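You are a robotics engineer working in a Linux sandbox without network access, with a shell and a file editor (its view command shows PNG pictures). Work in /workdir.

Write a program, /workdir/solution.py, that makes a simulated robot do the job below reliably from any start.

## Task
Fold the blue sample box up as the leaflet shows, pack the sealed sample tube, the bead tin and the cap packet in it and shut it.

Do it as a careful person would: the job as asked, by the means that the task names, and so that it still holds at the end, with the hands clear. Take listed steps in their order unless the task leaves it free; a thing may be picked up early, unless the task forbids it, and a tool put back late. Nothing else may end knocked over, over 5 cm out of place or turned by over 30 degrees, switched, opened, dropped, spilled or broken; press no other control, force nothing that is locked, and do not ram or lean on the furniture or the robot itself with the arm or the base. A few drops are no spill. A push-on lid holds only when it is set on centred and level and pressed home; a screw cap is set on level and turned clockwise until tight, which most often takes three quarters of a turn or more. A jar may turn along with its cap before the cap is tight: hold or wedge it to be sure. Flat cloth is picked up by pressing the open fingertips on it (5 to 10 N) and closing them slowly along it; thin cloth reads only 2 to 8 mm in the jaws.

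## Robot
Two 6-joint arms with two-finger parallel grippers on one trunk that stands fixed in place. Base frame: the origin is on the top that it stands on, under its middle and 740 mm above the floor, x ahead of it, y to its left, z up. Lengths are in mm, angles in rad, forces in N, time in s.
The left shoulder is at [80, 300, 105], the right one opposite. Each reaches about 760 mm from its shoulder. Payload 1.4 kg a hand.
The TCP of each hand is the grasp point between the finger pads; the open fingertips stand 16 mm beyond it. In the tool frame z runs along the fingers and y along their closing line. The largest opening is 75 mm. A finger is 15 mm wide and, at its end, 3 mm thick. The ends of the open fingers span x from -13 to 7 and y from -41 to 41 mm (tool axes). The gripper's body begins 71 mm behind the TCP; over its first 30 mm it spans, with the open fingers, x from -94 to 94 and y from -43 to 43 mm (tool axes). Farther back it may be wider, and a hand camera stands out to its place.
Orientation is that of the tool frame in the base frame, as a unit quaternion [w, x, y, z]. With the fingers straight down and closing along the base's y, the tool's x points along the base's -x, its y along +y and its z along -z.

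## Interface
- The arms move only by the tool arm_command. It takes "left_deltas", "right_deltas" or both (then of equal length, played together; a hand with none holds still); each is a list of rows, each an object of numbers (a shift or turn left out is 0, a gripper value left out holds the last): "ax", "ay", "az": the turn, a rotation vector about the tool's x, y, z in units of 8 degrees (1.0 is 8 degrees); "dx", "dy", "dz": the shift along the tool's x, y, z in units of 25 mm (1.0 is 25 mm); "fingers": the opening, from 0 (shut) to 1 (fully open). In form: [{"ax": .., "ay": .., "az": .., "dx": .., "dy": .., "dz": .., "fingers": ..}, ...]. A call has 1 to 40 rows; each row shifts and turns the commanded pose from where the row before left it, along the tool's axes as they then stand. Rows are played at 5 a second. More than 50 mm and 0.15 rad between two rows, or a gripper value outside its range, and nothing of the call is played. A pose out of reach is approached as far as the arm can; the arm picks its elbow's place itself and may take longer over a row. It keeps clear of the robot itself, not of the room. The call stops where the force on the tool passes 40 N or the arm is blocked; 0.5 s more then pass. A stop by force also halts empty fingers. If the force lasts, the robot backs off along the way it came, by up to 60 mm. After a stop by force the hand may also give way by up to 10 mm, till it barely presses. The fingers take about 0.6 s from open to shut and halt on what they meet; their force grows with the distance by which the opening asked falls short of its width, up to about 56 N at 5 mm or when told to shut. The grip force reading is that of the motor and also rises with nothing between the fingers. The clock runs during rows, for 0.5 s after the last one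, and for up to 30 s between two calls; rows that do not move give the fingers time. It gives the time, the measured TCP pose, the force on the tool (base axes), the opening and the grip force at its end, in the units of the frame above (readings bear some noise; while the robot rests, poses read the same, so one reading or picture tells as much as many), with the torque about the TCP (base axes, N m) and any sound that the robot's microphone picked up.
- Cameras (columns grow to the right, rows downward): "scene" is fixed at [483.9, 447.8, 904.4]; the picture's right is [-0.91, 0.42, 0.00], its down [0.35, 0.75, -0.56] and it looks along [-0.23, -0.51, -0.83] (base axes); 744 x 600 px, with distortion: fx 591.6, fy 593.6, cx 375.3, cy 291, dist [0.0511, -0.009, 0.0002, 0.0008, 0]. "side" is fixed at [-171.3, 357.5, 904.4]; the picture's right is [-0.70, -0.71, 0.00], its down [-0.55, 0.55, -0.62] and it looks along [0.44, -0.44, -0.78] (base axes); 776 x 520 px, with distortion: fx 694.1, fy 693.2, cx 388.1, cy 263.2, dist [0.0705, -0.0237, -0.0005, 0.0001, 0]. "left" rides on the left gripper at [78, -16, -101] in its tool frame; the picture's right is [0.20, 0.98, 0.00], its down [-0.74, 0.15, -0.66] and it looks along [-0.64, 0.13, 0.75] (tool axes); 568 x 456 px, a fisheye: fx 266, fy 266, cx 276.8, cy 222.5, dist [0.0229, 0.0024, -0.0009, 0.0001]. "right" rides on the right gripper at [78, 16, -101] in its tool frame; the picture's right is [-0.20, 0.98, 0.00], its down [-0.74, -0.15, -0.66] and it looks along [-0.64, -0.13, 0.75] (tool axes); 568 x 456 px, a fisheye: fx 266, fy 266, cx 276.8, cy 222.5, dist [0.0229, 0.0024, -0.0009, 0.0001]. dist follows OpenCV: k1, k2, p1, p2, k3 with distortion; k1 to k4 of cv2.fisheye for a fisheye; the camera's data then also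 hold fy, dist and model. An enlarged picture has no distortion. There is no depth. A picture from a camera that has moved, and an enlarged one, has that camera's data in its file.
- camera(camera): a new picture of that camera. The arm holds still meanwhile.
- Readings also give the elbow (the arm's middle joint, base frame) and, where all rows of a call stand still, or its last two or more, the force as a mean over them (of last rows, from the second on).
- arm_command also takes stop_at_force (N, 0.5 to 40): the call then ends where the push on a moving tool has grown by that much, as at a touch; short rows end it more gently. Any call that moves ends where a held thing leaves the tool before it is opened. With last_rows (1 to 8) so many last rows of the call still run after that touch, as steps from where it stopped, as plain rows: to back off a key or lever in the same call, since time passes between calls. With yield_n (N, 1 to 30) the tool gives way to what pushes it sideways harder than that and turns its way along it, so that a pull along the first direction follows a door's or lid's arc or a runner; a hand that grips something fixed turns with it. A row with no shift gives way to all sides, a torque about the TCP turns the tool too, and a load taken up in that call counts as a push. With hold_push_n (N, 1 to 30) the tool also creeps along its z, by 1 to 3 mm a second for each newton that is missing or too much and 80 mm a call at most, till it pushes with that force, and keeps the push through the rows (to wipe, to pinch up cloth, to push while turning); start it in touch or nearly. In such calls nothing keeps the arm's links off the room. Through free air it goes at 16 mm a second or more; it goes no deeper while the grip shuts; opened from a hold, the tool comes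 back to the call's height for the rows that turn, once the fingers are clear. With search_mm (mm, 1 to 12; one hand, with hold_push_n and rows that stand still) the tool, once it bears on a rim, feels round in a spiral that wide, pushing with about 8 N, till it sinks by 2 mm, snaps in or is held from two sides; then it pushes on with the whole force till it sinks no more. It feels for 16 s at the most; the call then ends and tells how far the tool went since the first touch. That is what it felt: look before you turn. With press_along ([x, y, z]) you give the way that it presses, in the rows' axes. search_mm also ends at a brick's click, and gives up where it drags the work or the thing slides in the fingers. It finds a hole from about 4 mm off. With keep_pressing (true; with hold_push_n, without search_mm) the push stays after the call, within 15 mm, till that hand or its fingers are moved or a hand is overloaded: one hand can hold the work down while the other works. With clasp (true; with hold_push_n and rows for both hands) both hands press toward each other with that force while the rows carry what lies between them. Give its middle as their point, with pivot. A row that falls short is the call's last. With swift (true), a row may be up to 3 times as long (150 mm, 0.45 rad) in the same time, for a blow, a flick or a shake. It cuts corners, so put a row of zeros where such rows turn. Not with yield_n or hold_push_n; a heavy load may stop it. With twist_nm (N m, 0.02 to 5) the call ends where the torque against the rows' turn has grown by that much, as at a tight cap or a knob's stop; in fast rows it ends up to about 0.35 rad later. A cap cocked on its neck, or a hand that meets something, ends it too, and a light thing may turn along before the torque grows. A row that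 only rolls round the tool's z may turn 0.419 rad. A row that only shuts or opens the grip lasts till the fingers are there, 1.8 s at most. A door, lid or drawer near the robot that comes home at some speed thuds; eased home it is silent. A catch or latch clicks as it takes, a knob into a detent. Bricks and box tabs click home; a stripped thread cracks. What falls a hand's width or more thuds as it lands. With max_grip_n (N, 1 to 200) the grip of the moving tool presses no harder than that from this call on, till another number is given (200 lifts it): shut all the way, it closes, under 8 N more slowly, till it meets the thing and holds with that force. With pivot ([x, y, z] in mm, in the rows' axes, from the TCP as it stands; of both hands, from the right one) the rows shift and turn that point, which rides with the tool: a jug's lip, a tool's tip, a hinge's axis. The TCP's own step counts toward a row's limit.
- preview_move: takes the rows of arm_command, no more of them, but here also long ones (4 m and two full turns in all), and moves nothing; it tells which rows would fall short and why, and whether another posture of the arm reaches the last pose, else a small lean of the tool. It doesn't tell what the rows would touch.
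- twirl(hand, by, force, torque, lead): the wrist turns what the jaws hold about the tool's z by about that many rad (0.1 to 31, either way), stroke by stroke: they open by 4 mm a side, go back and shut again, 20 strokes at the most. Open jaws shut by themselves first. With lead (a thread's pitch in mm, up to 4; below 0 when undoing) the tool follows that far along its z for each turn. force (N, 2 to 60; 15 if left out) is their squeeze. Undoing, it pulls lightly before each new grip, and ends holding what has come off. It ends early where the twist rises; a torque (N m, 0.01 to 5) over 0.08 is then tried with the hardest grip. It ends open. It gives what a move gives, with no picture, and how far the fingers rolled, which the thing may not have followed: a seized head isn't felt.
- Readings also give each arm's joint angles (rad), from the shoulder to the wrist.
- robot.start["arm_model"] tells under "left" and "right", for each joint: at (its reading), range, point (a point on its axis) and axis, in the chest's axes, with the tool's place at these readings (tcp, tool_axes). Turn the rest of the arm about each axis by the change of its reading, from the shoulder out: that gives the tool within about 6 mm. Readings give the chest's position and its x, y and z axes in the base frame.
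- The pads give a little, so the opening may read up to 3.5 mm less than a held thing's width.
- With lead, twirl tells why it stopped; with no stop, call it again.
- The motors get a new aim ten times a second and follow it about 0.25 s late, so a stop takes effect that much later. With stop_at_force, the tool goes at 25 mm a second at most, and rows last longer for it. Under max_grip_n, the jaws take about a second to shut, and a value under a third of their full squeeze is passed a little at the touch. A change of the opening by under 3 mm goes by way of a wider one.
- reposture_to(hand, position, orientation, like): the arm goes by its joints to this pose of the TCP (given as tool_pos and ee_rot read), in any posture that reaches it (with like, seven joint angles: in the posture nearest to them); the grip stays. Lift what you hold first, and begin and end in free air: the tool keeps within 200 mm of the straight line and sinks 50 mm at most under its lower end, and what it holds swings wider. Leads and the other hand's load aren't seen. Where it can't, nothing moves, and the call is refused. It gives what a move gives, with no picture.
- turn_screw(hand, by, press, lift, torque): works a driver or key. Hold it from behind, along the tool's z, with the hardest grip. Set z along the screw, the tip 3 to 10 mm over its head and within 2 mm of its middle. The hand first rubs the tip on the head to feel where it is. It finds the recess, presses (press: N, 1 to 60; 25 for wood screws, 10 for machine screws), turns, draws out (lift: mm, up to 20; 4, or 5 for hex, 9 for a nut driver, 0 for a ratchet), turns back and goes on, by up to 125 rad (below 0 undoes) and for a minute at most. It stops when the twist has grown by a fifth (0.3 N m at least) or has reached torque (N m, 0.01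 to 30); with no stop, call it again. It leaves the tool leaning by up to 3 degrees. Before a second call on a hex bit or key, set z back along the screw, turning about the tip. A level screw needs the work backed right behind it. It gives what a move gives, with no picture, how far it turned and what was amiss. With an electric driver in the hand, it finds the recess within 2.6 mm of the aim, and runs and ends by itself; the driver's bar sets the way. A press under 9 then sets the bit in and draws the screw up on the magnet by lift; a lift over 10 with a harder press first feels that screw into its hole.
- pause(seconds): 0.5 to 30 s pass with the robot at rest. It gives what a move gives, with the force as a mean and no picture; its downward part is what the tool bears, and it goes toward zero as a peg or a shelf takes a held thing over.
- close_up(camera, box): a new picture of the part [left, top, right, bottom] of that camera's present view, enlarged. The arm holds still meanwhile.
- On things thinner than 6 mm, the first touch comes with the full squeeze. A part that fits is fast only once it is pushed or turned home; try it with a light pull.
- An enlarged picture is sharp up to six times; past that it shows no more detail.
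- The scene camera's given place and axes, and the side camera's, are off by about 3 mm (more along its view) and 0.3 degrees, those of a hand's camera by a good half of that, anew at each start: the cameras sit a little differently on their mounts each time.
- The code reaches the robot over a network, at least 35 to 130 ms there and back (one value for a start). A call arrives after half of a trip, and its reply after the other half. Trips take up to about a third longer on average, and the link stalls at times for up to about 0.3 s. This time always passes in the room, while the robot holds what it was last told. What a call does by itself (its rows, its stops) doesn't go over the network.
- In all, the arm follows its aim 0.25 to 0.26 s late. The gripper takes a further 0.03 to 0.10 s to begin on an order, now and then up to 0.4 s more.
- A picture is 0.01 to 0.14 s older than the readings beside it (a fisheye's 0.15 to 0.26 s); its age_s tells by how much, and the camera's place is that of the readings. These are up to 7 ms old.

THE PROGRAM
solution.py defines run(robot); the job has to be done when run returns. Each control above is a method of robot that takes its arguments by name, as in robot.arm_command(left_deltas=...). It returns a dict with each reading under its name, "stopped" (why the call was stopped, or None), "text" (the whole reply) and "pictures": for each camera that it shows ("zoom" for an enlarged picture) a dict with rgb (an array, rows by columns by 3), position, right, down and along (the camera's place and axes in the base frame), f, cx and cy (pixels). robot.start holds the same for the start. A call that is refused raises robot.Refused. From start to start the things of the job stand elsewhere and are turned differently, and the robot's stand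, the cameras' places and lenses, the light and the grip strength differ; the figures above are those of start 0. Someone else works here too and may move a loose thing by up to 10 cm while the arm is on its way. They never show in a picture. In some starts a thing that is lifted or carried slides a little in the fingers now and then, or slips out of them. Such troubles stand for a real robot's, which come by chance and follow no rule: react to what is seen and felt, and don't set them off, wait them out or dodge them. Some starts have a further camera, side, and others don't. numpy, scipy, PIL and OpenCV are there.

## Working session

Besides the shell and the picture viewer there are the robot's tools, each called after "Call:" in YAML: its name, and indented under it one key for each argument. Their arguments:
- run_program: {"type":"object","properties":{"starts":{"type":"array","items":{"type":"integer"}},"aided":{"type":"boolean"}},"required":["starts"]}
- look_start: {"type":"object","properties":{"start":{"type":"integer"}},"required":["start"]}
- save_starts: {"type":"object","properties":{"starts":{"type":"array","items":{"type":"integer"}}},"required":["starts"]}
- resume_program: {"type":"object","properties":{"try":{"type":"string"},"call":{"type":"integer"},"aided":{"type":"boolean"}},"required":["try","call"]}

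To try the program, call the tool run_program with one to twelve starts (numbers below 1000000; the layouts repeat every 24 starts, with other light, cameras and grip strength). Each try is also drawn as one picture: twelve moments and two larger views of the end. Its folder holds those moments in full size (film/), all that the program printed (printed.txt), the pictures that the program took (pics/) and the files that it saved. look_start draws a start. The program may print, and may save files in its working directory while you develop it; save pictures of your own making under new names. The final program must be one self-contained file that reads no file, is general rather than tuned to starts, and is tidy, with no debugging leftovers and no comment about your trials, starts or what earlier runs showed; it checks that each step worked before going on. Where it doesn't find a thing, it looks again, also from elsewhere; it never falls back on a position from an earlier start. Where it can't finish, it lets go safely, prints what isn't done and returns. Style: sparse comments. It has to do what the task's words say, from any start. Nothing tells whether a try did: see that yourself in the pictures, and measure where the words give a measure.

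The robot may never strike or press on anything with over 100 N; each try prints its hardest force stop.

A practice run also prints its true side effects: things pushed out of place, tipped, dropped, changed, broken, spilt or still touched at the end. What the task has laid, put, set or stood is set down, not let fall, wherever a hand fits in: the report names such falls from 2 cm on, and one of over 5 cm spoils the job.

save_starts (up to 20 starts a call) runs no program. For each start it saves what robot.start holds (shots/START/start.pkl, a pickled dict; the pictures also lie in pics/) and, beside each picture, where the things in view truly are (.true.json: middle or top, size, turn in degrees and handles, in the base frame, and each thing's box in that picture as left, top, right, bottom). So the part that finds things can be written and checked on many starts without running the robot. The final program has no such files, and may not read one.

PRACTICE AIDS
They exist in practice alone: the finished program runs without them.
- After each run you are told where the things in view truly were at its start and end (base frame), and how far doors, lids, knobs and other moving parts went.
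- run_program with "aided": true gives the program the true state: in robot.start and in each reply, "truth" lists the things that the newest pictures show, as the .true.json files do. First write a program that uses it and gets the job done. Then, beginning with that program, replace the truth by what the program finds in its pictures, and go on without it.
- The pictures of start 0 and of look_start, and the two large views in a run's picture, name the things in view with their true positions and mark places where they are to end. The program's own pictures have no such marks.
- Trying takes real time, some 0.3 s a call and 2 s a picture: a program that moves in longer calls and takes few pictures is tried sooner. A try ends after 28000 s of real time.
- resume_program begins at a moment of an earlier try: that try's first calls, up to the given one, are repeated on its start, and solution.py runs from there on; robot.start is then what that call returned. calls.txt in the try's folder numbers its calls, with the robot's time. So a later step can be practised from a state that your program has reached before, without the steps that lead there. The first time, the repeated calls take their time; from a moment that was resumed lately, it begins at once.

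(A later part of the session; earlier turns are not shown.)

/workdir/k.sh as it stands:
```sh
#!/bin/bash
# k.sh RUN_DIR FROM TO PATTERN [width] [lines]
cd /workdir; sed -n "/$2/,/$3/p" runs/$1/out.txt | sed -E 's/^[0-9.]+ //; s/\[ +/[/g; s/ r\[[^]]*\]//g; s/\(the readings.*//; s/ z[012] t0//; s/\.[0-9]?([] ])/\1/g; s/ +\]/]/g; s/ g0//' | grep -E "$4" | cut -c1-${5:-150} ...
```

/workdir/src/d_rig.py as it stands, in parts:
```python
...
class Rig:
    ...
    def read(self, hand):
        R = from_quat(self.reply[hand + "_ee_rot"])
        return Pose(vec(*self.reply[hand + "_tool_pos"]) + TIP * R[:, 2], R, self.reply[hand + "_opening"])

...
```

```bash
cd /workdir && ./k.sh 075_start33 "SAVED pack" "END" "." 230 45; echo; ./k.sh 075_start26 "SAVED pack" "END" "." 230 30
```

```text
SAVED pack call 357 box 312 -107 -180 rim=82 inner=97 front=89 side+=89 fore-=90 hind+=84 side-=89 back=38 hind-=90 wing+=82 lid=24 
===== shut
station [('back', 1, -20), ('front', 1, 0)] 0.9s [313 -102 -179] margin 0.18 crowd 0
#358 shut:1818 |r [0 239 33] d[0 0 0] F[0 0 0] o57  
#359 shut:1818 |l [1 -107 57] d[1 -1 2] F[1 0 1] o0 g37  
   seen ri,le 0.63 bare 0.07 [314 -107 -180] 
#362 shut:1823 |r [1 169 33] d[1 -0 0] F[-1 0 0] o57 |l [2 -85 36] d[2 -3 1] F[0 1 1] o0 g36  
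#363 shut:1823 |r [3 44 50] d[3 -2 0] F[1 -1 2] o58 |l [0 -73 35] d[0 -2 0] F[-1 1 0] o0 g37 box 312 -110 180 tube [10 36 16] 1 t29 tin [-31 -21  13] 143 t0 packet [34 -19  13] 90 t0 back=91 lid=65 hind+=90 wing+=86  
#364 shut:1823 |r [3 44 50] d[3 -2 -0] F[1 -1 1] o58 |l [2 -74 85] d[2 -3 1] F[2 0 0] o35 g0  
#365 shut:1823 |r [3 40 45] d[3 -3 -0] F[-2 0 4] o58 g1 |l [2 -68 34] d[2 -2 0] F[0 -1 -1] o35 box 313 -109 179 tube [10 36 16] 0 t35 packet [33 -21  13] 89 t0 flap=98 lid=80 hind+=96  
#366 shut:1823 |r [3 40 45] d[3 -3 0] F[1 0 2] o58 |l [1 -49 81] d[1 -2 1] F[2 -1 -1] o0 g40 flap=95  
#367 shut:1823 |r [5 52 47] d[5 2 -3] F[1 0 0] o57 |l [2 -49 46] d[2 -2 1] F[0 -1 1] o0 g39 tin [-31 -23  13] 142 t0 flap=90 lid=91  
#368 shut:1823 |r [3 88 88] d[3 1 -2] F[0 0 1] o57 |l [1 -49 114] d[1 -2 -0] F[1 1 -1] o0 g39 lid=55 back=57 flap=82 wing+=82 hind+=88 hind-=88  
#369 wait  
   seen ri,le,sc,si 0.87 bare 0.12 [314 -107  -180]  !flap 65(82) !hind+ 96(88)
   scan back 36..90 -> 60 true 57 lid 20..92 -> 53 true 55
   seen ri,le,sc,si 0.71 bare 0.09 [314 -105 -181]  !hind+ 96(88)
station [('back', 1, 0), ('front', 1, 0)] 1.2s [314 -105 -181] margin 0.14 crowd 0
#374 shut:1818 |r [1 188 67] d[1 0 1] F[0 0 1] o57 lid=53 back=52  
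#375 shut:1818 |l [0 -109 56] d[0 -4 1] F[-1 0 1] o0 g39  
   seen ri,le 0.36 bare 0.05 [315 -108 -182]  !back 59(52) !hind+ 96(88)
   seen ri,le 0.37 bare 0.06 [315 -111 -182]  !back 59(52) !hind+ 96(88)
   seen ri,le,sc,si 0.38 bare 0.08 [316 -118 -181]  !back 59(52) !hind+ 96(88) !!place [313.0, -109]
#380 shut:1823 |r [0 118 67] d[0 -0 1] F[-1 0 -1] o57 |l [2 -85 36] d[2 -2 1] F[1 0 -1] o0 g40  
#381 shut:1823 |r [8 59 60] d[0 0 0] F[1 3 4] o57 |l [3 -80 36] d[0 0 0] F[2 -8 3] o0 g40 box 309 -100 176 tube [15 27 16] -1 t31 tin [-27 -31  13] 142 t0 packet [38 -30  13] 89 t0 lid=61 back=64 wing+=79  ['stopped in row 9 (righ
TROUBLE shut stopped in row 9 (right hand): the force on the tool passed its limit at 54 N 
#382 withdraw:1323 |l [1 -123 72] d[0 0 0] F[0 0 0] o0 g39 box 309 -100 177  
#383 withdraw:1323 |r [5 97 99] d[0 0 0] F[1 0 0] o57 lid=53 back=52  
#384 park:1222 |l [29 -533 161] d[0 -0 1] F[0 0 -1] o74  
#385 park:1222 |r [-1 315 162] d[-0 -1 2] F[-1 0 0] o73  
#386 overlook:1269 |r [-2 107 125] d[-0 -0 0] F[1 -1 1] o73  
   seen ri,sc,si 0.75 bare 0.15 [309  -97 -183]  !flap 65(82) !hind+ 96(88) !wing+ 83(79)
   seen ri,sc,si 0.75 bare 0.15 [309  -97 -183]  !flap 65(82) !hind+ 96(88) !wing+ 83(79)
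   seen ri,sc,si,sc,si 0.00 bare 0.22 [295 -176 -194]  !flap 65(82) !hind+ 96(88) !wing+ 83(79) !!place [309.0, -100]
   scan back 36..90 -> 42 true 52 lid 20..92 -> 68 true 53
   seen ri,sc,si,sc,si 0.71 bare 0.12 [310  -96 -183]  !back 47(52) !lid 60(53) !flap 77(82)
   seen ri,sc,si,sc,si 0.71 bare 0.12 [310  -96 -183]  !back 47(52) !lid 60(53) !flap 77(82)
   seen ri,sc,si,sc,si,sc,si 0.70 bare 0.12 [310  -97  -183]  !back 47(52) !lid 61(53) !flap 76(82) !hind+ 99(88) !hind- 93(88)
station [('back', 1, 0), ('front', 1, 0)] 0.8s [310  -96 -183] margin 0.19 crowd 0
#394 shut:1818 |r [1 202 58] d[1 1 0] F[-1 0 -1] o58  
#395 shut:1818 |l [-0 -108 56] d[-0 -2 1] F[0 1 1] o0 g39  
   seen ri,le 0.62 bare 0.05 [311  -97 -183]  !lid 59(53)
#398 shut:1823 |r [0 131 57] d[0 0 -0] F[-1 1 0] o58 |l [0 -83 37] d[0 -1 2] F[0 -1 0] o0 g39  
#399 shut:1823 |r [5 61 58] d[0 0 0] F[2 4 2] o58 |l [3 -78 37] d[0 0 0] F[-1 -4 1] o0 g39 box 307 -92 175 tube [14 26 16] -1 t23 tin [-27 -29  13] 142 t0 packet [38 -27  13] 89 t0 lid=59 back=67 wing+=77  ['stopped in row 9 (righ
TROUBLE shut stopped in row 9 (right hand): the force on the tool passed its limit at 55 N 

SAVED pack call 385 box 309 -103 -179 rim=84 inner=95 front=89 side+=89 fore-=90 hind+=83 side-=89 back=35 hind-=91 wing+=82 flap=63 
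===== shut
station [('back', 1, -20), ('front', 1, 20)] 1.2s [310 -108   180] margin 0.18 crowd 0
#386 shut:1818 |r [0 241 33] d[0 1 1] F[0 0 0] o57  
#387 shut:1818 |l [2 -109 53] d[2 -2 -2] F[0 -1 0] o0 g39  
   seen ri,le 0.39 bare 0.03 [308 -106  180] 
   seen ri,le 0.40 bare 0.03 [309  -105  180] 
   seen ri,le,sc,si 0.49 bare 0.06 [309 -106  181] 
#392 shut:1823 |r [0 172 34] d[0 3 1] F[-1 1 0] o57 |l [1 -87 35] d[1 -3 -0] F[1 0 2] o0 g39  
#393 shut:1823 |r [1 46 51] d[1 -0 0] F[1 -1 4] o57 g1 |l [2 -76 33] d[2 -2 -1] F[0 0 -1] o0 g39 box 309 -105 -179 packet [34 -20  13] 89 t0 back=91 lid=66 hind+=90 wing+=86  
#394 shut:1823 |r [1 46 51] d[1 -0 0] F[0 -1 2] o57 g1 |l [2 -77 84] d[2 -3 -0] F[1 -1 0] o36  
#395 shut:1823 |r [7 43 44] d[7 -0 -0] F[1 0 3] o57 |l [2 -69 31] d[2 -2 -3] F[-1 1 0] o36 g0 box 309 -104 178 tube [9 28 16] -3 t0 tin [-31 -26  13] 7 t0 packet [34 -24  13] 86 t0 flap=92 back=87 lid=85  
#396 shut:1823 |r [6 43 44] d[6 -0 -0] F[0 1 4] o57 g1 |l [2 -51 80] d[2 -3 -0] F[2 -1 0] o0 g39  
#397 shut:1823 |r [4 55 47] d[4 4 -3] F[-1 -1 -1] o57 |l [3 -51 44] d[3 -3 -1] F[-1 -1 3] o0 g40 flap=86 lid=94  
#398 shut:1823 |r [2 90 87] d[2 4 -3] F[1 -1 0] o57 |l [2 -51 112] d[2 -3 -3] F[1 -1 0] o0 g40  
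#399 wait  
   seen ri,le,sc,si 0.66 bare 0.05 [308 -105  177]  !flap 65(86) !hind+ 96(91) !wing+ 83(88)
   scan back 36..90 -> 90 true 88 lid 20..92 -> 92 true 94
   seen ri,le,sc,si 0.62 bare 0.06 [308 -104  177]  !flap 61(86) !hind+ 96(91) !wing+ 83(88)
SAVED shut call 403 box 309 -104 178 rim=85 back=88 inner=94 front=89 flap=86 hind+=91 lid=94 hind-=91 fore-=90 wing-=88 wing+=88 
#404 park:1222 |l [24 -530 158] d[-0 -2 -2] F[0 0 1] o74  
#405 park:1222 |r [-10 320 162] d[-0 -0 2] F[2 0 0] o73  
END box 309 -104 178 back=88 hind-=91 hind+=91 lid=94 wing-=88 wing+=88 
```

```bash
cd /workdir && ./k.sh 075_start32 "SAVED pack" "END" "." 230 18; for s in 39 40 47; do echo; ./k.sh 075_start$s "SAVED pack" "END" "shut|SAVED|station" 230 12; done; cat exp/p2.py exp/c2.py
```

```text
SAVED pack call 380 box 334 -165 165 rim=79 fore+=90 inner=99 front=89 side+=89 hind+=91 flap=85 side-=91 back=43 hind-=90 wing+=85 
===== shut
station [('back', 1, 0), ('front', 1, 0)] 1.5s [337 -170  164] margin 0.10 crowd 4
#381 shut:1818 |r [2 235 35] d[2 0 -2] F[0 -1 0] o58  
#382 shut:1818 |l [-0 -104 53] d[-0 1 -1] F[1 0 0] o0 g45  
   seen ri,le 0.62 bare 0.04 [337 -171  164]  !rim 84(79) !inner 95(99) !flap 89(85)
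#385 shut:1823 |r [0 167 35] d[0 2 -1] F[-1 1 0] o58 |l [1 -81 37] d[1 1 2] F[0 0 1] o0 g45  
#386 shut:1823 |r [1 46 47] d[1 0 -2] F[1 0 2] o58 g1 |l [1 -69 36] d[1 2 1] F[-2 1 -1] o0 g45 box 333 -167 165 tube [8 30 16] 0 t1 tin [-27 -23  13] 0 t0 packet [38 -25  13] 91 t0 back=90 lid=70 wing+=87  
#387 shut:1823 |r [1 46 47] d[1 0 -2] F[1 0 1] o58 |l [2 -69 85] d[2 2 1] F[1 0 0] o35 g0  
#388 shut:1823 |r [0 41 42] d[0 -2 -1] F[0 2 4] o58 |l [2 -65 34] d[2 0 0] F[2 -2 0] o35 g0 box 334 -166 165 tin [-28 -25  13] -1 t0 packet [37 -27  13] 91 t0 flap=103 lid=82 hind-=91  
#389 shut:1823 |r [0 40 42] d[0 -2 -1] F[0 0 2] o58 |l [2 -45 82] d[2 1 2] F[2 -1 0] o0 g43 flap=96  
#390 shut:1823 |r [0 51 44] d[0 2 -4] F[-1 0 0] o58 |l [3 -45 44] d[3 1 -0] F[0 -1 2] o0 g43 box 335 -164 165 tube [8 27 16] 0 t3 tin [-28 -28  13] -1 t0 packet [38 -29  13] 91 t0 flap=88 lid=92  
#391 shut:1823 |r [1 88 82] d[1 2 -6] F[0 1 -1] o58 |l [0 -46 114] d[0 0 -0] F[3 -1 -2] o0 g43 lid=56 flap=85 back=58 wing+=85 hind+=89 hind-=89  
#392 wait  
   seen ri,le,sc,si 0.00 bare 0.06 [337 -171  164]  !rim 84(80) !flap 65(85) !hind+ 94(89)
   seen ri,le,sc,si 0.00 bare 0.06 [337 -171  164]  !rim 84(80) !flap 65(85) !hind+ 94(89)
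   seen ri,le,sc,si,sc,si 0.59 bare 0.05 [340 -168  165]  !rim 84(80) !flap 65(85) !hind+ 94(89)
   scan back 36..90 -> 72 true 58 lid 20..92 -> 38 true 56

SAVED pack call 469 box 336 -154 166 rim=82 fore+=90 inner=97 front=89 side+=89 fore-=90 hind+=89 flap=58 side-=89 back=42 hind-=87 
===== shut
station [('back', 1, 0), ('front', 1, 0)] 0.9s [338 -154 -194] margin 0.14 crowd 0
#470 shut:1818 |r [2 234 37] d[2 -0 1] F[0 0 1] o58  
#471 shut:1818 |l [1 -110 55] d[1 -4 0] F[0 0 0] o0 g41  
#474 shut:1823 |r [2 164 37] d[2 -0 2] F[0 2 0] o58 |l [1 -86 36] d[1 -3 1] F[0 0 1] o0 g41  
#475 shut:1823 |r [2 42 52] d[2 -3 3] F[-1 -1 2] o58 |l [0 -74 35] d[0 -3 0] F[1 0 0] o0 g41 box 336 -152 166 tube [11 26 16] -2 t10 tin [-29 -22  13] 56 t0 packet [36 -29  13] 90 t0 back=91 lid=64 hind-=90  
#476 shut:1823 |r [2 42 52] d[2 -3 3] F[-1 0 2] o58 g1 |l [1 -74 85] d[1 -2 0] F[-1 1 0] o36  
#477 shut:1823 |r [1 41 47] d[1 -2 3] F[-1 1 3] o58 |l [0 -68 35] d[0 -2 1] F[0 1 -1] o36 g0 box 336 -151 166 tube [11 23 16] -2 t14 flap=92 lid=82 back=87  
#478 shut:1823 |r [1 41 47] d[1 -2 3] F[-1 0 3] o58 |l [-0 -49 79] d[-0 -2 -0] F[3 -1 0] o0 g46  
#479 shut:1823 |r [2 49 49] d[2 -0 0] F[-2 0 0] o58 |l [1 -51 42] d[1 -4 -2] F[2 -1 1] o0 g46 box 337 -148 166 tube [10 20 16] -1 t13 tin [-29 -26  13] 57 t0 packet [36 -32  13] 91 t0 rim=83 inner=96 flap=86 lid=94 wing+=88  
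#480 shut:1823 |r [1 86 88] d[1 0 -0] F[0 0 0] o58 |l [0 -50 112] d[0 -3 -2] F[1 0 0] o0 g45  

SAVED pack call 369 box 318 -69 -175 rim=80 fore+=90 inner=99 front=89 side+=88 fore-=90 hind+=90 side-=88 back=41 hind-=90 wing+=91 
===== shut
station [('back', 1, 0), ('front', 1, 0)] 1.2s [321  -64 -175] margin 0.12 crowd 2
#370 shut:1818 |r [0 236 39] d[0 1 3] F[0 1 1] o57  
#371 shut:1818 |l [0 -106 56] d[0 -1 1] F[-1 1 -1] o0 g40  
#374 shut:1823 |r [1 166 36] d[1 0 0] F[-1 1 0] o57 |l [1 -84 37] d[1 -1 2] F[0 0 0] o0 g40  
#375 shut:1823 |r [-0 45 51] d[-0 -0 2] F[0 0 1] o57 g1 |l [1 -73 36] d[1 -2 1] F[1 -1 -1] o0 g40 box 317 -68 -175 back=91 lid=64  
#376 shut:1823 |r [-0 45 51] d[-0 -0 2] F[-1 0 2] o57 g1 |l [0 -74 87] d[0 -2 2] F[0 -1 0] o36  
#377 shut:1823 |r [-0 43 45] d[-0 0 1] F[1 0 3] o57 |l [0 -68 35] d[0 -2 1] F[-1 -1 1] o36 g0 box 317 -67 -175 tin [-25 -21  13] 172 t0 packet [37 -22  13] 90 t0 flap=91 back=86 lid=83  
#378 shut:1823 |r [-0 43 45] d[-0 -0 2] F[1 -1 2] o57 g1 |l [0 -49 81] d[0 -2 1] F[-1 1 0] o0 g41  
#379 shut:1823 |r [0 52 46] d[0 2 -2] F[0 0 1] o57 |l [1 -49 45] d[1 -2 0] F[0 1 2] o0 g40 box 317 -65 -175 tube [5 26 16] -179 t17 flap=86 back=88 lid=93  
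#380 shut:1823 |r [0 88 86] d[0 3 -2] F[-1 0 0] o57 |l [-0 -49 114] d[-0 -2 -0] F[1 0 -1] o0 g40  

SAVED pack call 472 box 321 -142 -180 rim=83 fore+=90 inner=96 front=89 side+=90 fore-=90 hind+=90 side-=89 back=39 flap=62 hind-=89 
===== shut
station [('back', 1, -20), ('front', 1, 0)] 0.9s [323 -140  180] margin 0.26 crowd 1
#473 shut:1818 |r [0 242 32] d[0 1 1] F[0 0 0] o57  
#474 shut:1818 |l [-0 -105 57] d[-0 0 2] F[0 0 1] o0 g41  
#477 shut:1823 |r [1 173 30] d[1 3 -0] F[0 1 0] o57 |l [-0 -83 36] d[-0 -1 1] F[1 0 1] o0 g42  
#478 shut:1823 |r [0 45 52] d[0 -0 1] F[1 0 2] o58 |l [-1 -71 35] d[-1 -0 0] F[-1 0 0] o0 g42 back=91 lid=65 wing-=87  
#479 shut:1823 |r [0 46 52] d[0 -0 1] F[1 0 1] o58 g1 |l [-0 -72 86] d[-0 -0 2] F[2 -1 0] o36 box 321 -141 -180  
#480 shut:1823 |r [4 43 45] d[4 -0 0] F[1 1 3] o58 g1 |l [-2 -66 33] d[-2 -1 -0] F[0 0 1] o36 box 322 -140 178 tube [7 39 16] 179 t32 tin [-30 -24  13] -173 t0 packet [34 -23  13] -92 t0 flap=92 back=87 lid=84  
#481 shut:1823 |r [4 42 45] d[4 -0 0] F[1 1 3] o58 g1 |l [-2 -47 82] d[-2 -0 2] F[2 0 0] o0 g37 box 322 -139 178  
#482 shut:1823 |r [0 54 49] d[0 3 -1] F[0 -1 0] o57 |l [-0 -50 43] d[-0 -3 -1] F[0 0 1] o0 g37 box 321 -137 178 tube [7 37 16] 178 t35 tin [-30 -26  13] -173 t0 packet [34 -25  13] -93 t0 flap=85 lid=94  
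#483 shut:1823 |r [2 90 85] d[2 3 -4] F[0 0 0] o57 |l [-0 -50 113] d[-0 -3 -1] F[0 -1 -1] o0 g37  
def run(robot):
    job = restore(robot, "065_start13/pack")
    job.shut(); save(job, "shut")
    say(job.belief["back"], job.belief["lid"])
    job.park("left"); job.park("right")
    job.rig.wait(20)
    job.rig.pictures("scene", "left", "right")
def run(robot):
    job = restore(robot, "073_start16/turn_ears")
    LIMIT[0] = 2
    job.raise_panel(["rim"], (15,), 7, 42)
    CUT[0] = 2
    steps(job, "curl_front")
```

```bash
cd /workdir && ./k.sh 075_start33 "= raise_flap" "SAVED raise_back" "." 170 42; echo;  ./k.sh 075_start32 "= raise_flap" "SAVED raise_back" "flap|SAVED" 170 30
```

```text
===== raise_flap
station ['flap', 0, 1] 0.1s [308 -120 -179] margin 0.32 crowd 0
#263 raise_panel:1475 |r [-0 242 56] d[-0 -0 1] F[0 0 1] o75  
   seen ri 0.57 bare 0.04 [306 -121 -178] 
#265 stroke:1496 |r [-1 242 12] d[-1 0 -0] F[-1 0 0] o75  
#266 stroke:1497 |r [-0 244 -1] d[-0 2 -2] F[0 -5 22] o74  
#267 stroke:1503 |r [0 245 -2] d[0 7 -2] F[-2 0 25] o64 g12 box 306 -130 -179  
#268 stroke:1505 |r [0 241 4] d[0 5 -3] F[-2 2 24] o61 g15 flap=24  
#269 wait  
#270 stroke:1519 |r [1 241 55] d[1 -0 0] F[-1 0 -1] o74 box 306 -129 -179 flap=8  
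   seen ri,sc 0.74 bare 0.04 [308 -124 -179] 
   scan flap -6..48 -> 14 true 8
   seen ri,sc 0.78 bare 0.04 [308 -125  -179] 
#273 stroke:1496 |r [-0 242 14] d[-0 0 2] F[0 0 0] o74  
#274 stroke:1497 |r [-0 243 -1] d[-0 1 -3] F[-1 -4 17] o74  
#275 stroke:1503 |r [0 243 -2] d[0 6 -3] F[-3 0 23] o69 g5 box 306 -132 -179  
#276 stroke:1505 |r [1 233 10] d[1 3 -3] F[-2 0 23] o55 g7 box 305 -133 -179 flap=61  
#277 stroke:1505 |r [2 231 11] d[2 4 -3] F[-2 1 25] o52 g6 flap=69  
#278 stroke:1505 |r [1 230 12] d[1 5 -2] F[-3 0 23] o48 g6 flap=78  
#279 stroke:1505 |r [0 228 11] d[0 4 -3] F[-3 0 23] o43 flap=88  
#280 wait flap=153  
#281 stroke:1519 |r [-0 242 54] d[-0 0 -0] F[2 -1 0] o74 box 305 -127 -179 flap=82  
   seen ri,sc 0.75 bare 0.04 [306 -122 -179] 
   scan flap 5..48 -> 48 true 82
   seen ri,sc 0.62 bare 0.08 [306 -122 -179]  !flap 48(82)
#284 stroke:1496 |r [0 241 13] d[0 -0 1] F[0 0 0] o74  
#285 stroke:1497 |r [0 243 -1] d[0 1 -2] F[-1 -6 18] o73  
#286 stroke:1516 |r [-0 221 8] d[-0 -0 -3] F[0 1 20] o36 box 304 -128 -179 flap=105  
#287 wait  
#288 stroke:1519 |r [-0 241 53] d[-0 -0 -1] F[0 0 0] o75 box 304 -127 -179 flap=82  
   seen ri,sc 0.76 bare 0.04 [306 -123 -179] 
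   scan flap 42..89 -> 85 true 82
   seen ri,sc 0.73 bare 0.05 [306 -123 -179] 
SAVED raise_flap call 290 box 304 -127 -179 flap=82 wing-=88 wing+=82 hind-=90 hind+=95 side-=89 side+=89 
===== raise_back
#291 carry:1441 |r [83 -11 63] d[2 0 1] F[0 0 0] o47  
   seen ri 0.51 bare 0.06 [307 -121 -179] 
#293 carry:1443 |r [82 -11 21] d[1 0 -0] F[-1 0 0] o2 g51 box 305 -128 -179  
#294 carry:1447 |r [80 -35 67] d[2 0 0] F[0 1 0] o47 box 309 -106 -180  
   seen ri,sc 0.65 bare 0.04 [311 -101 -180] 
station [('back', 1, -20)] 31.1s [311 -101 -180] margin 0.08 crowd 0
#297 raise_back:1652 |r [13 245 58] d[-1 -0 1] F[0 1 1] o30  

===== raise_flap
station ['flap', 0, 1] 0.1s [302 -153   179] margin 0.27 crowd 0
#290 stroke:1505 |r [6 239 3] d[6 3 -4] F[-3 3 32] o65 g12 flap=24  
#292 stroke:1519 |r [2 241 51] d[2 -0 -3] F[0 0 0] o74 box 298 -151 179 flap=8  
   scan flap -6..48 -> 9 true 8
#298 stroke:1505 |r [6 233 10] d[6 5 -3] F[-2 -3 31] o53 g8 flap=69  
#299 stroke:1505 |r [6 232 11] d[6 5 -3] F[-1 -2 29] o49 g8 flap=77  
#300 stroke:1505 |r [5 229 12] d[5 5 -2] F[-3 0 26] o44 g1 flap=90  
#301 wait flap=158  
#302 stroke:1519 |r [3 240 52] d[3 -1 -2] F[2 -1 -1] o75 box 298 -155 179 flap=85  
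   scan flap 4..48 -> 48 true 85
   seen ri,sc 0.43 bare 0.11 [301 -159  178]  !flap 48(85)
   seen ri,sc 0.40 bare 0.11 [301 -159  178]  !flap 48(85)
   seen ri,sc,sc,si 0.00 bare 0.07 [305 -155  178]  !flap 48(85)
#309 stroke:1516 |r [6 222 9] d[6 1 -2] F[-2 -3 26] o37 box 297 -157 179 flap=106  
#311 stroke:1519 |r [2 241 53] d[2 -0 -1] F[2 -1 -1] o74 box 297 -156 179 flap=85  
   scan flap 42..89 -> 87 true 85
SAVED raise_flap call 313 box 297 -156 179 flap=85 wing+=85 wing-=92 hind+=91 hind-=90 side+=89 side-=91 
   seen le 0.79 bare 0.01 [336 -168  164]  !rim 84(79) !inner 95(100) !flap 89(85) !!place [332.0, -161]
   seen ri 0.66 bare 0.04 [337 -168  164]  !rim 84(79) !inner 95(100) !flap 89(85)
   seen le,sc,si 0.50 bare 0.02 [337 -171  164]  !rim 84(79) !inner 95(100) !flap 89(85)
   seen le,sc,si 0.59 bare 0.03 [337 -170  164]  !rim 84(79) !inner 95(100) !flap 89(85)
SAVED raise_back call 334 box 334 -165 165 rim=79 inner=100 front=89 fore+=90 lid=23 side-=91 side+=89 flap=85 wing+=85 wing-=92 hind+=91 
```

```bash
cd /workdir && for s in 38 44 26 39 27; do echo "# $s"; ./k.sh 075_start$s "SAVED curl" "TROUBLE\|SAVED roll" "roll_front:|SAVED|station|seen" 200 9; done
```

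```text
# 38
SAVED curl_front call 210 box 304 -78 -179 hind-=90 hind+=89 inner=5 rim=71 front=16 side-=83 fore-=85 side+=83 fore+=83 
station [('front', 1, 0)] 0.1s [300 -72 180] margin 0.26 crowd 2
   seen ri 0.55 bare 0.01 [300 -71 180]  !front 21(16) !inner 0(5)
#215 roll_front:1615 |l [8 -107 74] d[-0 -0 0] F[1 0 0] o75  
   seen le 0.63 bare 0.05 [299 -74 180]  !front 20(16) !inner 0(5)
#217 roll_front:1618 |l [7 -108 25] d[-1 -1 0] F[1 -1 1] o75  
#218 roll_front:1619 |l [7 -38 56] d[-1 0 2] F[1 -5 2] o75 rim=63 front=89 fore+=101 fore-=98  
#219 roll_front:1621 |l [7 -54 11] d[-1 9 6] F[-3 4 8] o32 g56 box 304 -78 -179 inner=130 front=87 rim=2 fore+=89 fore-=89 side-=87 side+=87  
#220 roll_front:1625 |l [7 -57 11] d[-1 8 3] F[1 5 4] o31 g54 inner=131  
# 44
SAVED curl_front call 227 box 321 -247 165 hind+=94 hind-=91 rim=57 fore+=86 side+=83 side-=82 front=35 fore-=81 
   seen ri 0.79 bare 0.05 [324 -248 -195] 
   seen ri,sc 0.81 bare 0.03 [322 -182 -195] 
station [('front', 1, -15)] 28.7s [322 -182 -195] margin 0.15 crowd 28
   seen ri 0.62 bare 0.01 [321 -182 -195] 
#239 roll_front:1615 |l [11 -103 80] d[2 0 0] F[0 0 1] o74  
   seen le 0.75 bare 0.06 [321 -182  -195] 
#241 roll_front:1618 |l [13 -103 31] d[4 1 1] F[0 0 0] o74  
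#242 roll_front:1619 |l [11 -37 56] d[2 1 1] F[2 -7 3] o74 g1 box 321 -181 165 rim=52 front=92 fore+=100 fore-=100 side-=80  
# 26
SAVED curl_front call 171 box 328 -120 179 hind+=94 hind-=92 inner=7 rim=73 fore-=86 front=15 side+=82 side-=83 fore+=84 
station [('front', 1, -15)] 0.1s [328 -121  178] margin 0.36 crowd 0
   seen ri 0.63 bare 0.01 [332 -121  178]  !rim 80(73) !inner 0(7)
#177 roll_front:1615 |l [8 -108 76] d[-0 -0 0] F[-1 0 1] o74  
   seen le 0.73 bare 0.06 [328 -122  178]  !rim 80(73) !inner 0(7)
#179 roll_front:1618 |l [8 -107 26] d[-0 0 1] F[1 -3 7] o74  
#180 roll_front:1619 |l [7 -39 57] d[-1 0 3] F[1 -6 2] o75 g1 rim=63 front=91 fore+=104 fore-=100  
#182 roll_front:1621 |r [3 24 -0] d[4 -1 -3] F[3 3 32] o29 box 328 -119 179 inner=40 rim=98 front=88 fore+=90 fore-=90 side+=90 side-=90  
#183 roll_front:1621 |l [10 -62 11] d[1 1 4] F[1 -3 11] o14 g24 inner=100 front=90 rim=71 side-=88 side+=88  
# 39
SAVED curl_front call 203 box 325 -166 180 hind-=87 hind+=89 rim=68 side-=83 side+=82 fore-=86 front=14 fore+=80 
   seen ri 0.82 bare 0.04 [329 -166  -180] 
   seen ri,sc 0.79 bare 0.04 [324 -157 -194] 
station [('front', 1, -15)] 30.9s [324 -157 -194] margin 0.29 crowd 0
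   seen ri 0.63 bare 0.00 [325 -155 -195] 
#216 roll_front:1615 |l [9 -107 75] d[0 -0 -0] F[0 0 1] o75 box 322 -154 165  
   seen le 0.69 bare 0.07 [326 -156 -194] 
#218 roll_front:1618 |l [8 -107 25] d[-0 0 0] F[-1 1 0] o75  
#219 roll_front:1619 |l [8 -36 57] d[-0 2 2] F[0 -5 2] o75 g1 rim=61 front=90 fore+=104 fore-=99 side+=80  
# 27
SAVED curl_front call 243 box 325 164 -4 inner=3 hind-=89 hind+=89 rim=55 front=38 fore-=78 side-=81 side+=84 fore+=81 
station [('front', -1, -15)] 0.1s [325 160  -4] margin 0.21 crowd 8
   seen le 0.51 bare 0.00 [327 157   -4]  !rim 60(55) !fore- 86(78)
#248 roll_front:1615 |r [-9 -104 83] d[-0 -0 1] F[-1 0 0] o74  
   seen ri 0.67 bare 0.08 [327  161  -5]  !rim 60(55) !fore- 86(78)
#250 roll_front:1618 |r [-7 -103 33] d[1 -0 1] F[0 0 1] o74  
#251 roll_front:1619 |r [-8 -39 59] d[0 0 5] F[0 -5 2] o74 g1 rim=53 front=92 fore-=103 fore+=99 side+=82 side-=78  
#253 roll_front:1621 |l [-5 19 -0] d[-5 -0 -6] F[0 -1 25] o29 box 325 162 -5 front=90 inner=108 rim=70 fore-=90 fore+=90 side-=88 side+=88  
#254 roll_front:1621 |r [-10 -64 9] d[-1 -0 2] F[0 -4 4] o13  
```

```bash
cd /workdir && for s in 27 28; do grep -m2 -B4 "robot's body" runs/075_start$s/out.txt | cut -c1-420 | head -7; echo; done; grep -rn "preview_move" exp/*.py | head -3; grep -rhm1 -A3 "would fall short\|fall short" runs/0[0-3]*/printed.txt runs/0[0-3]*/out.txt 2>/dev/null | head -8 | cut -c1-400
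```

```text
   find bead tin 1.04 [264.   90.7   3.1] 0 true [([263.0, 96.0, 13.0], 145.0)]
871.4 #458 park:1222 |l [ -4.3 320.4 162.3] d[-2.4 -0.7 2.3] r[ 0.2 0.2 -0.2] F[1 0 0] o74.9 g0  
875.8 #459 transfer:1747 |r [-183.6 -270.2 64.2] d[0.3 0.1 1.8] r[-0.2 0.4 -0.1] F[-1 0 1] o74.9 g0  
   find cap packet 0.75 [ 110.5 -160.1    8. ] 92 true [([109.0, -158.0, 18.0], -90.0)]
876.9 #461 transfer:1754 |r [-182.6 -269. 49.2] d[0. 0. 0.] r[0. 0. 0.] F[-1 0 -1] o74.9 g0  ["right hand out of reach, approached as far as the arm can: row 2 (row 2: the arm would meet the robot's body; short by 3.0 mm and 0.0 rad)"]
--
895.0 #469 overlook:1269 |r [-181.8 -265.2 124.4] d[ 0.9 -2.4 -0.6] r[-0. -0.1 -0.3] F[0 0 0] o74.9 g0  

   find sample tube 0.55 [319.6 138.3   3.1] 4 true [([319.0, 136.0, 16.0], 3.0)]
882.9 #442 park:1222 |l [ -1.1 317.7 161.5] d[-1. 3. 1.5] r[ 0.3 0.3 -0. ] F[1 0 2] o74.6 g0  
887.9 #443 transfer:1747 |r [-178.4 -318.4 62. ] d[ 0. -0.5 -0.3] r[-0.4 -0. -0.3] F[0 0 0] o74.9 g0  
   find bead tin 1.04 [ 169.  -219.6    8. ] 0 true [([168.0, -219.0, 18.0], -1.0)]
889.3 #445 transfer:1754 |r [-181.5 -319.6 43.5] d[0. 0. 0.] r[0. 0. 0.] F[1 1 0] o74.9 g0  ["right hand out of reach, approached as far as the arm can: row 3 (row 3: the arm would meet the robot's body; short by 16.0 mm and 0.0 rad)"]
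--
906.5 #453 overlook:1269 |r [-174.6 -319.3 125.6] d[ 1.1 -0.2 0.6] r[ 0.1 -0.1 0.3] F[1 0 1] o74.9 g0  

right hand would fall short: row 19, 20, 21, 22, 23, 24, 25, 26, 27, 28, 29, 30, 31, 32, 33 (row 19: the arm would meet the robot's body; short by 7.0 mm and 0.0 rad; no clear posture reaches the last pose from here)
left hand would fall short: row 14, 15, 16, 17, 18, 19, 20, 21, 22, 23, 24, 25, 26, 27, 28, 29, 30, 31, 32 (row 14: the arm would meet the robot's body; short by 6.0 mm and 0.0 rad; no clear posture reaches the last pose from here)
right hand would fall short: row 22, 23, 24, 25, 26, 27, 28, 29, 30, 31, 32, 33, 34 (row 22: the arm would meet the robot's body; short by 8.0 mm and 0.0 rad; no clear posture reaches the last pose from here)
left hand would fall short: row 24, 25, 26, 27, 28, 29, 30, 31 (row 24: joint 4 at its end (1 is at the shoulder); short by 12.0 mm and 0.0 rad; no clear posture reaches the last pose from here)
```

```bash
cd /workdir && python3 - <<'E'
import re,glob
for d in sorted(glob.glob('runs/075_*')):
    L=open(d+'/out.txt').read().split('\n'); out=[]; name=''
    for i,l in enumerate(L):
        if l.startswith('station'): name=re.findall(r"'([a-z+-]+)'",l)[:1]; name=name[0] if name else ''
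        if 'stroke:1497' in l:
            f=lambda s:int(re.search(r'F\[([^]]*)\]',s)[1].split()[2]); dz=lambda s:float(re.search(r' d\[([^]]*)\]',s)[1].split()[2])
            seq=[l]; j=i+1
            while 'stroke:15' in L[j] and '1519' not in L[j]: seq.append(L[j]); j+=1
            st=[k for k,s in enumerate(seq) if 'passed its limit' in s]
            out.append('%s:%d(%.0f)>%s%s'%(name[:2]+name[-1:],f(l),dz(l),max(map(f,seq[1:]),default=0) if not st else '', '!%d@%s'%(st[0],re.search(r'at (\d+) N',seq[st[0]])[1]) if st else ''))
    print(d[-2:],' '.join(out))
E
```

```text
26 si+:25(0)>28 si+:22(-2)>27 si+:25(-2)>28 si+:20(-2)>23 si-:24(1)>28 si-:18(-2)>25 si-:18(-2)>24 si-:18(-3)>19 rim:26(-1)>30 wi+:22(-2)>!1@40 wi+:21(-2)>!1@40 wi+:22(-4)>32 wi+:20(-4)>!2@40 wi+:21(-3)>31 wi+:18(-3)>!2@40 wi+:22(-3)>22 wi-:25(-1)>28 wi-:18(-5)>23 wi-:18(-4)>24 wi-:12(-5)>17 flp:22(-1)>!1@40 flp:19(-1)>26 flp:12(-2)>18 flp:15(-3)>25
27 si+:24(-0)>25 si+:20(-1)>24 si+:21(-1)>24 si+:17(-2)>22 si-:21(-3)>24 si-:19(-3)>25 si-:20(-3)>24 si-:22(-4)>23 si-:19(-4)>22 si-:16(-4)>22 rim:19(-3)>25 wi+:19(-3)>24 wi+:18(-5)>21 wi+:19(-4)>23 wi+:16(-3)>16 wi-:15(-1)>20 wi-:9(-2)>17 wi-:11(-2)>20 wi-:12(-2)>19 wi-:15(-2)>!1@40 wi-:20(-3)>22 wi-:19(-3)>22 wi-:18(-3)>13 flp:21(-2)>25 flp:19(-3)>21 flp:15(-4)>22 flp:16(-3)>23 flp:15(-3)>14
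28 si+:24(-1)>26 si+:24(-2)>26 si+:22(-1)>25 si+:25(-1)>27 si+:22(-2)>21 si-:25(-3)>28 si-:22(-3)>24 si-:25(-4)>27 si-:24(-4)>23 rim:26(-3)>29 rim:24(-3)>26 wi+:16(-2)>25 wi+:18(-3)>!2@40 wi+:18(-3)>21 wi+:16(-4)>22 wi+:19(-4)>20 wi+:21(-4)>15 wi-:21(-3)>31 wi-:17(-3)>20 wi-:18(-3)>24 wi-:17(-4)>20 flp:23(-2)>27 flp:21(-3)>26 flp:22(-3)>24 flp:18(-3)>13 flp:18(-3)>20
32 si+:27(-0)>28 si+:21(-2)>23 si+:21(-2)>25 si+:21(-2)>28 si-:23(-2)>25 si-:19(-3)>24 si-:17(-3)>23 si-:18(-2)>28 rim:25(-1)>26 wi-:23(-2)>30 wi-:20(-4)>24 wi-:21(-3)>21 wi+:21(-4)>31 wi+:20(-4)>31 wi+:29(-5)>19 wi+:24(-4)>26 flp:28(-2)>32 flp:27(-4)>31 flp:28(-2)>26
33 si-:25(-2)>28 si-:22(-2)>!2@40 si-:19(-1)>25 si-:21(-2)>26 si+:24(-1)>27 si+:20(-2)>21 si+:22(-2)>25 si+:22(-3)>22 rim:23(-3)>26 wi+:21(-4)>29 wi+:18(-4)>23 wi+:18(-4)>!1@40 wi+:21(-5)>27 wi+:20(-3)>15 wi-:22(-3)>26 wi-:18(-4)>27 wi-:18(-4)>20 flp:22(-3)>25 flp:17(-3)>25 flp:18(-3)>20
38 si+:22(-2)>26 si+:17(-2)>20 si+:18(-2)>22 si+:22(-1)>26 si+:18(-2)>24 si-:22(-3)>27 si-:16(-4)>20 si-:19(-4)>20 si-:16(-4)>22 si-:17(-4)>23 si-:18(-4)>25 rim:23(-4)>26
39 si+:34(-1)>!1@42 si+:24(-0)>!1@42 si+:23(0)>33 si+:23(-0)>30 si+:24(-1)>31 si+:27(-1)>26 si-:26(1)>30 si-:22(-0)>26 si-:22(-1)>25 si-:22(-0)>25 rim:28(-2)>33 wi-:26(-2)>29 wi-:24(-3)>26 wi-:24(-2)>25 wi-:25(-2)>19 wi+:26(-4)>!1@40 wi+:22(-3)>30 wi+:22(-3)>30 wi+:25(-3)>!1@40 wi+:22(-3)>!1@40 wi+:20(-2)>!1@40 wi+:20(-2)>!1@40 wi+:22(-2)>!1@40 wi+:29(-4)>!1@40 wi+:24(-4)>!1@40 wi+:17(-2)>25 wi+:20(-3)>20 flp:25(-1)>27 flp:21(-1)>27 flp:21(-1)>25 flp:20(-1)>17
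40 si-:26(-1)>33 si-:19(-2)>22 si-:21(-2)>26 si-:20(-3)>25 si+:22(-2)>27 si+:23(-4)>26 si+:22(-4)>25 si+:20(-4)>20 rim:27(-2)>33 wi-:26(-2)>29 wi-:22(-4)>24 wi-:23(-3)>25 wi-:22(-4)>18 wi-:20(-4)>24 wi+:19(-4)>27 wi+:21(-4)>22 wi+:19(-4)>24 wi+:20(-6)>21 flp:25(-4)>!1@40 flp:12(-3)>25 flp:15(-4)>19 flp:13(-3)>16
44 si-:20(-0)>27 si-:21(-2)>23 si-:21(-2)>24 si-:21(-2)>22 si-:18(-1)>26 si+:27(-1)>!1@40 si+:27(-0)>31 si+:22(-3)>!1@40 si+:26(-1)>!1@40 si+:25(-0)>29 si+:24(-2)>26 si+:23(-3)>26 rim:27(-3)>27
47 si+:27(-2)>32 si+:26(-3)>27 si+:24(-1)>26 si+:24(-2)>23 si-:22(-3)>27 si-:21(-4)>24 si-:19(-4)>23 si-:17(-3)>!1@40 si-:11(-3)>20 rim:24(-3)>26 rim:21(-4)>25 wi-:22(-1)>!1@40 wi-:20(-2)>23 wi-:17(-3)>20 wi-:12(-2)>20 wi-:14(-3)>13 wi-:13(-3)>15 wi+:20(-2)>24 wi+:21(-3)>22 wi+:18(-3)>!1@40 wi+:22(-3)>!1@40 wi+:21(-3)>!1@40 wi+:24(-2)>26 wi+:20(-2)>22 flp:25(-1)>28 flp:22(-2)>25 flp:16(-2)>26
```

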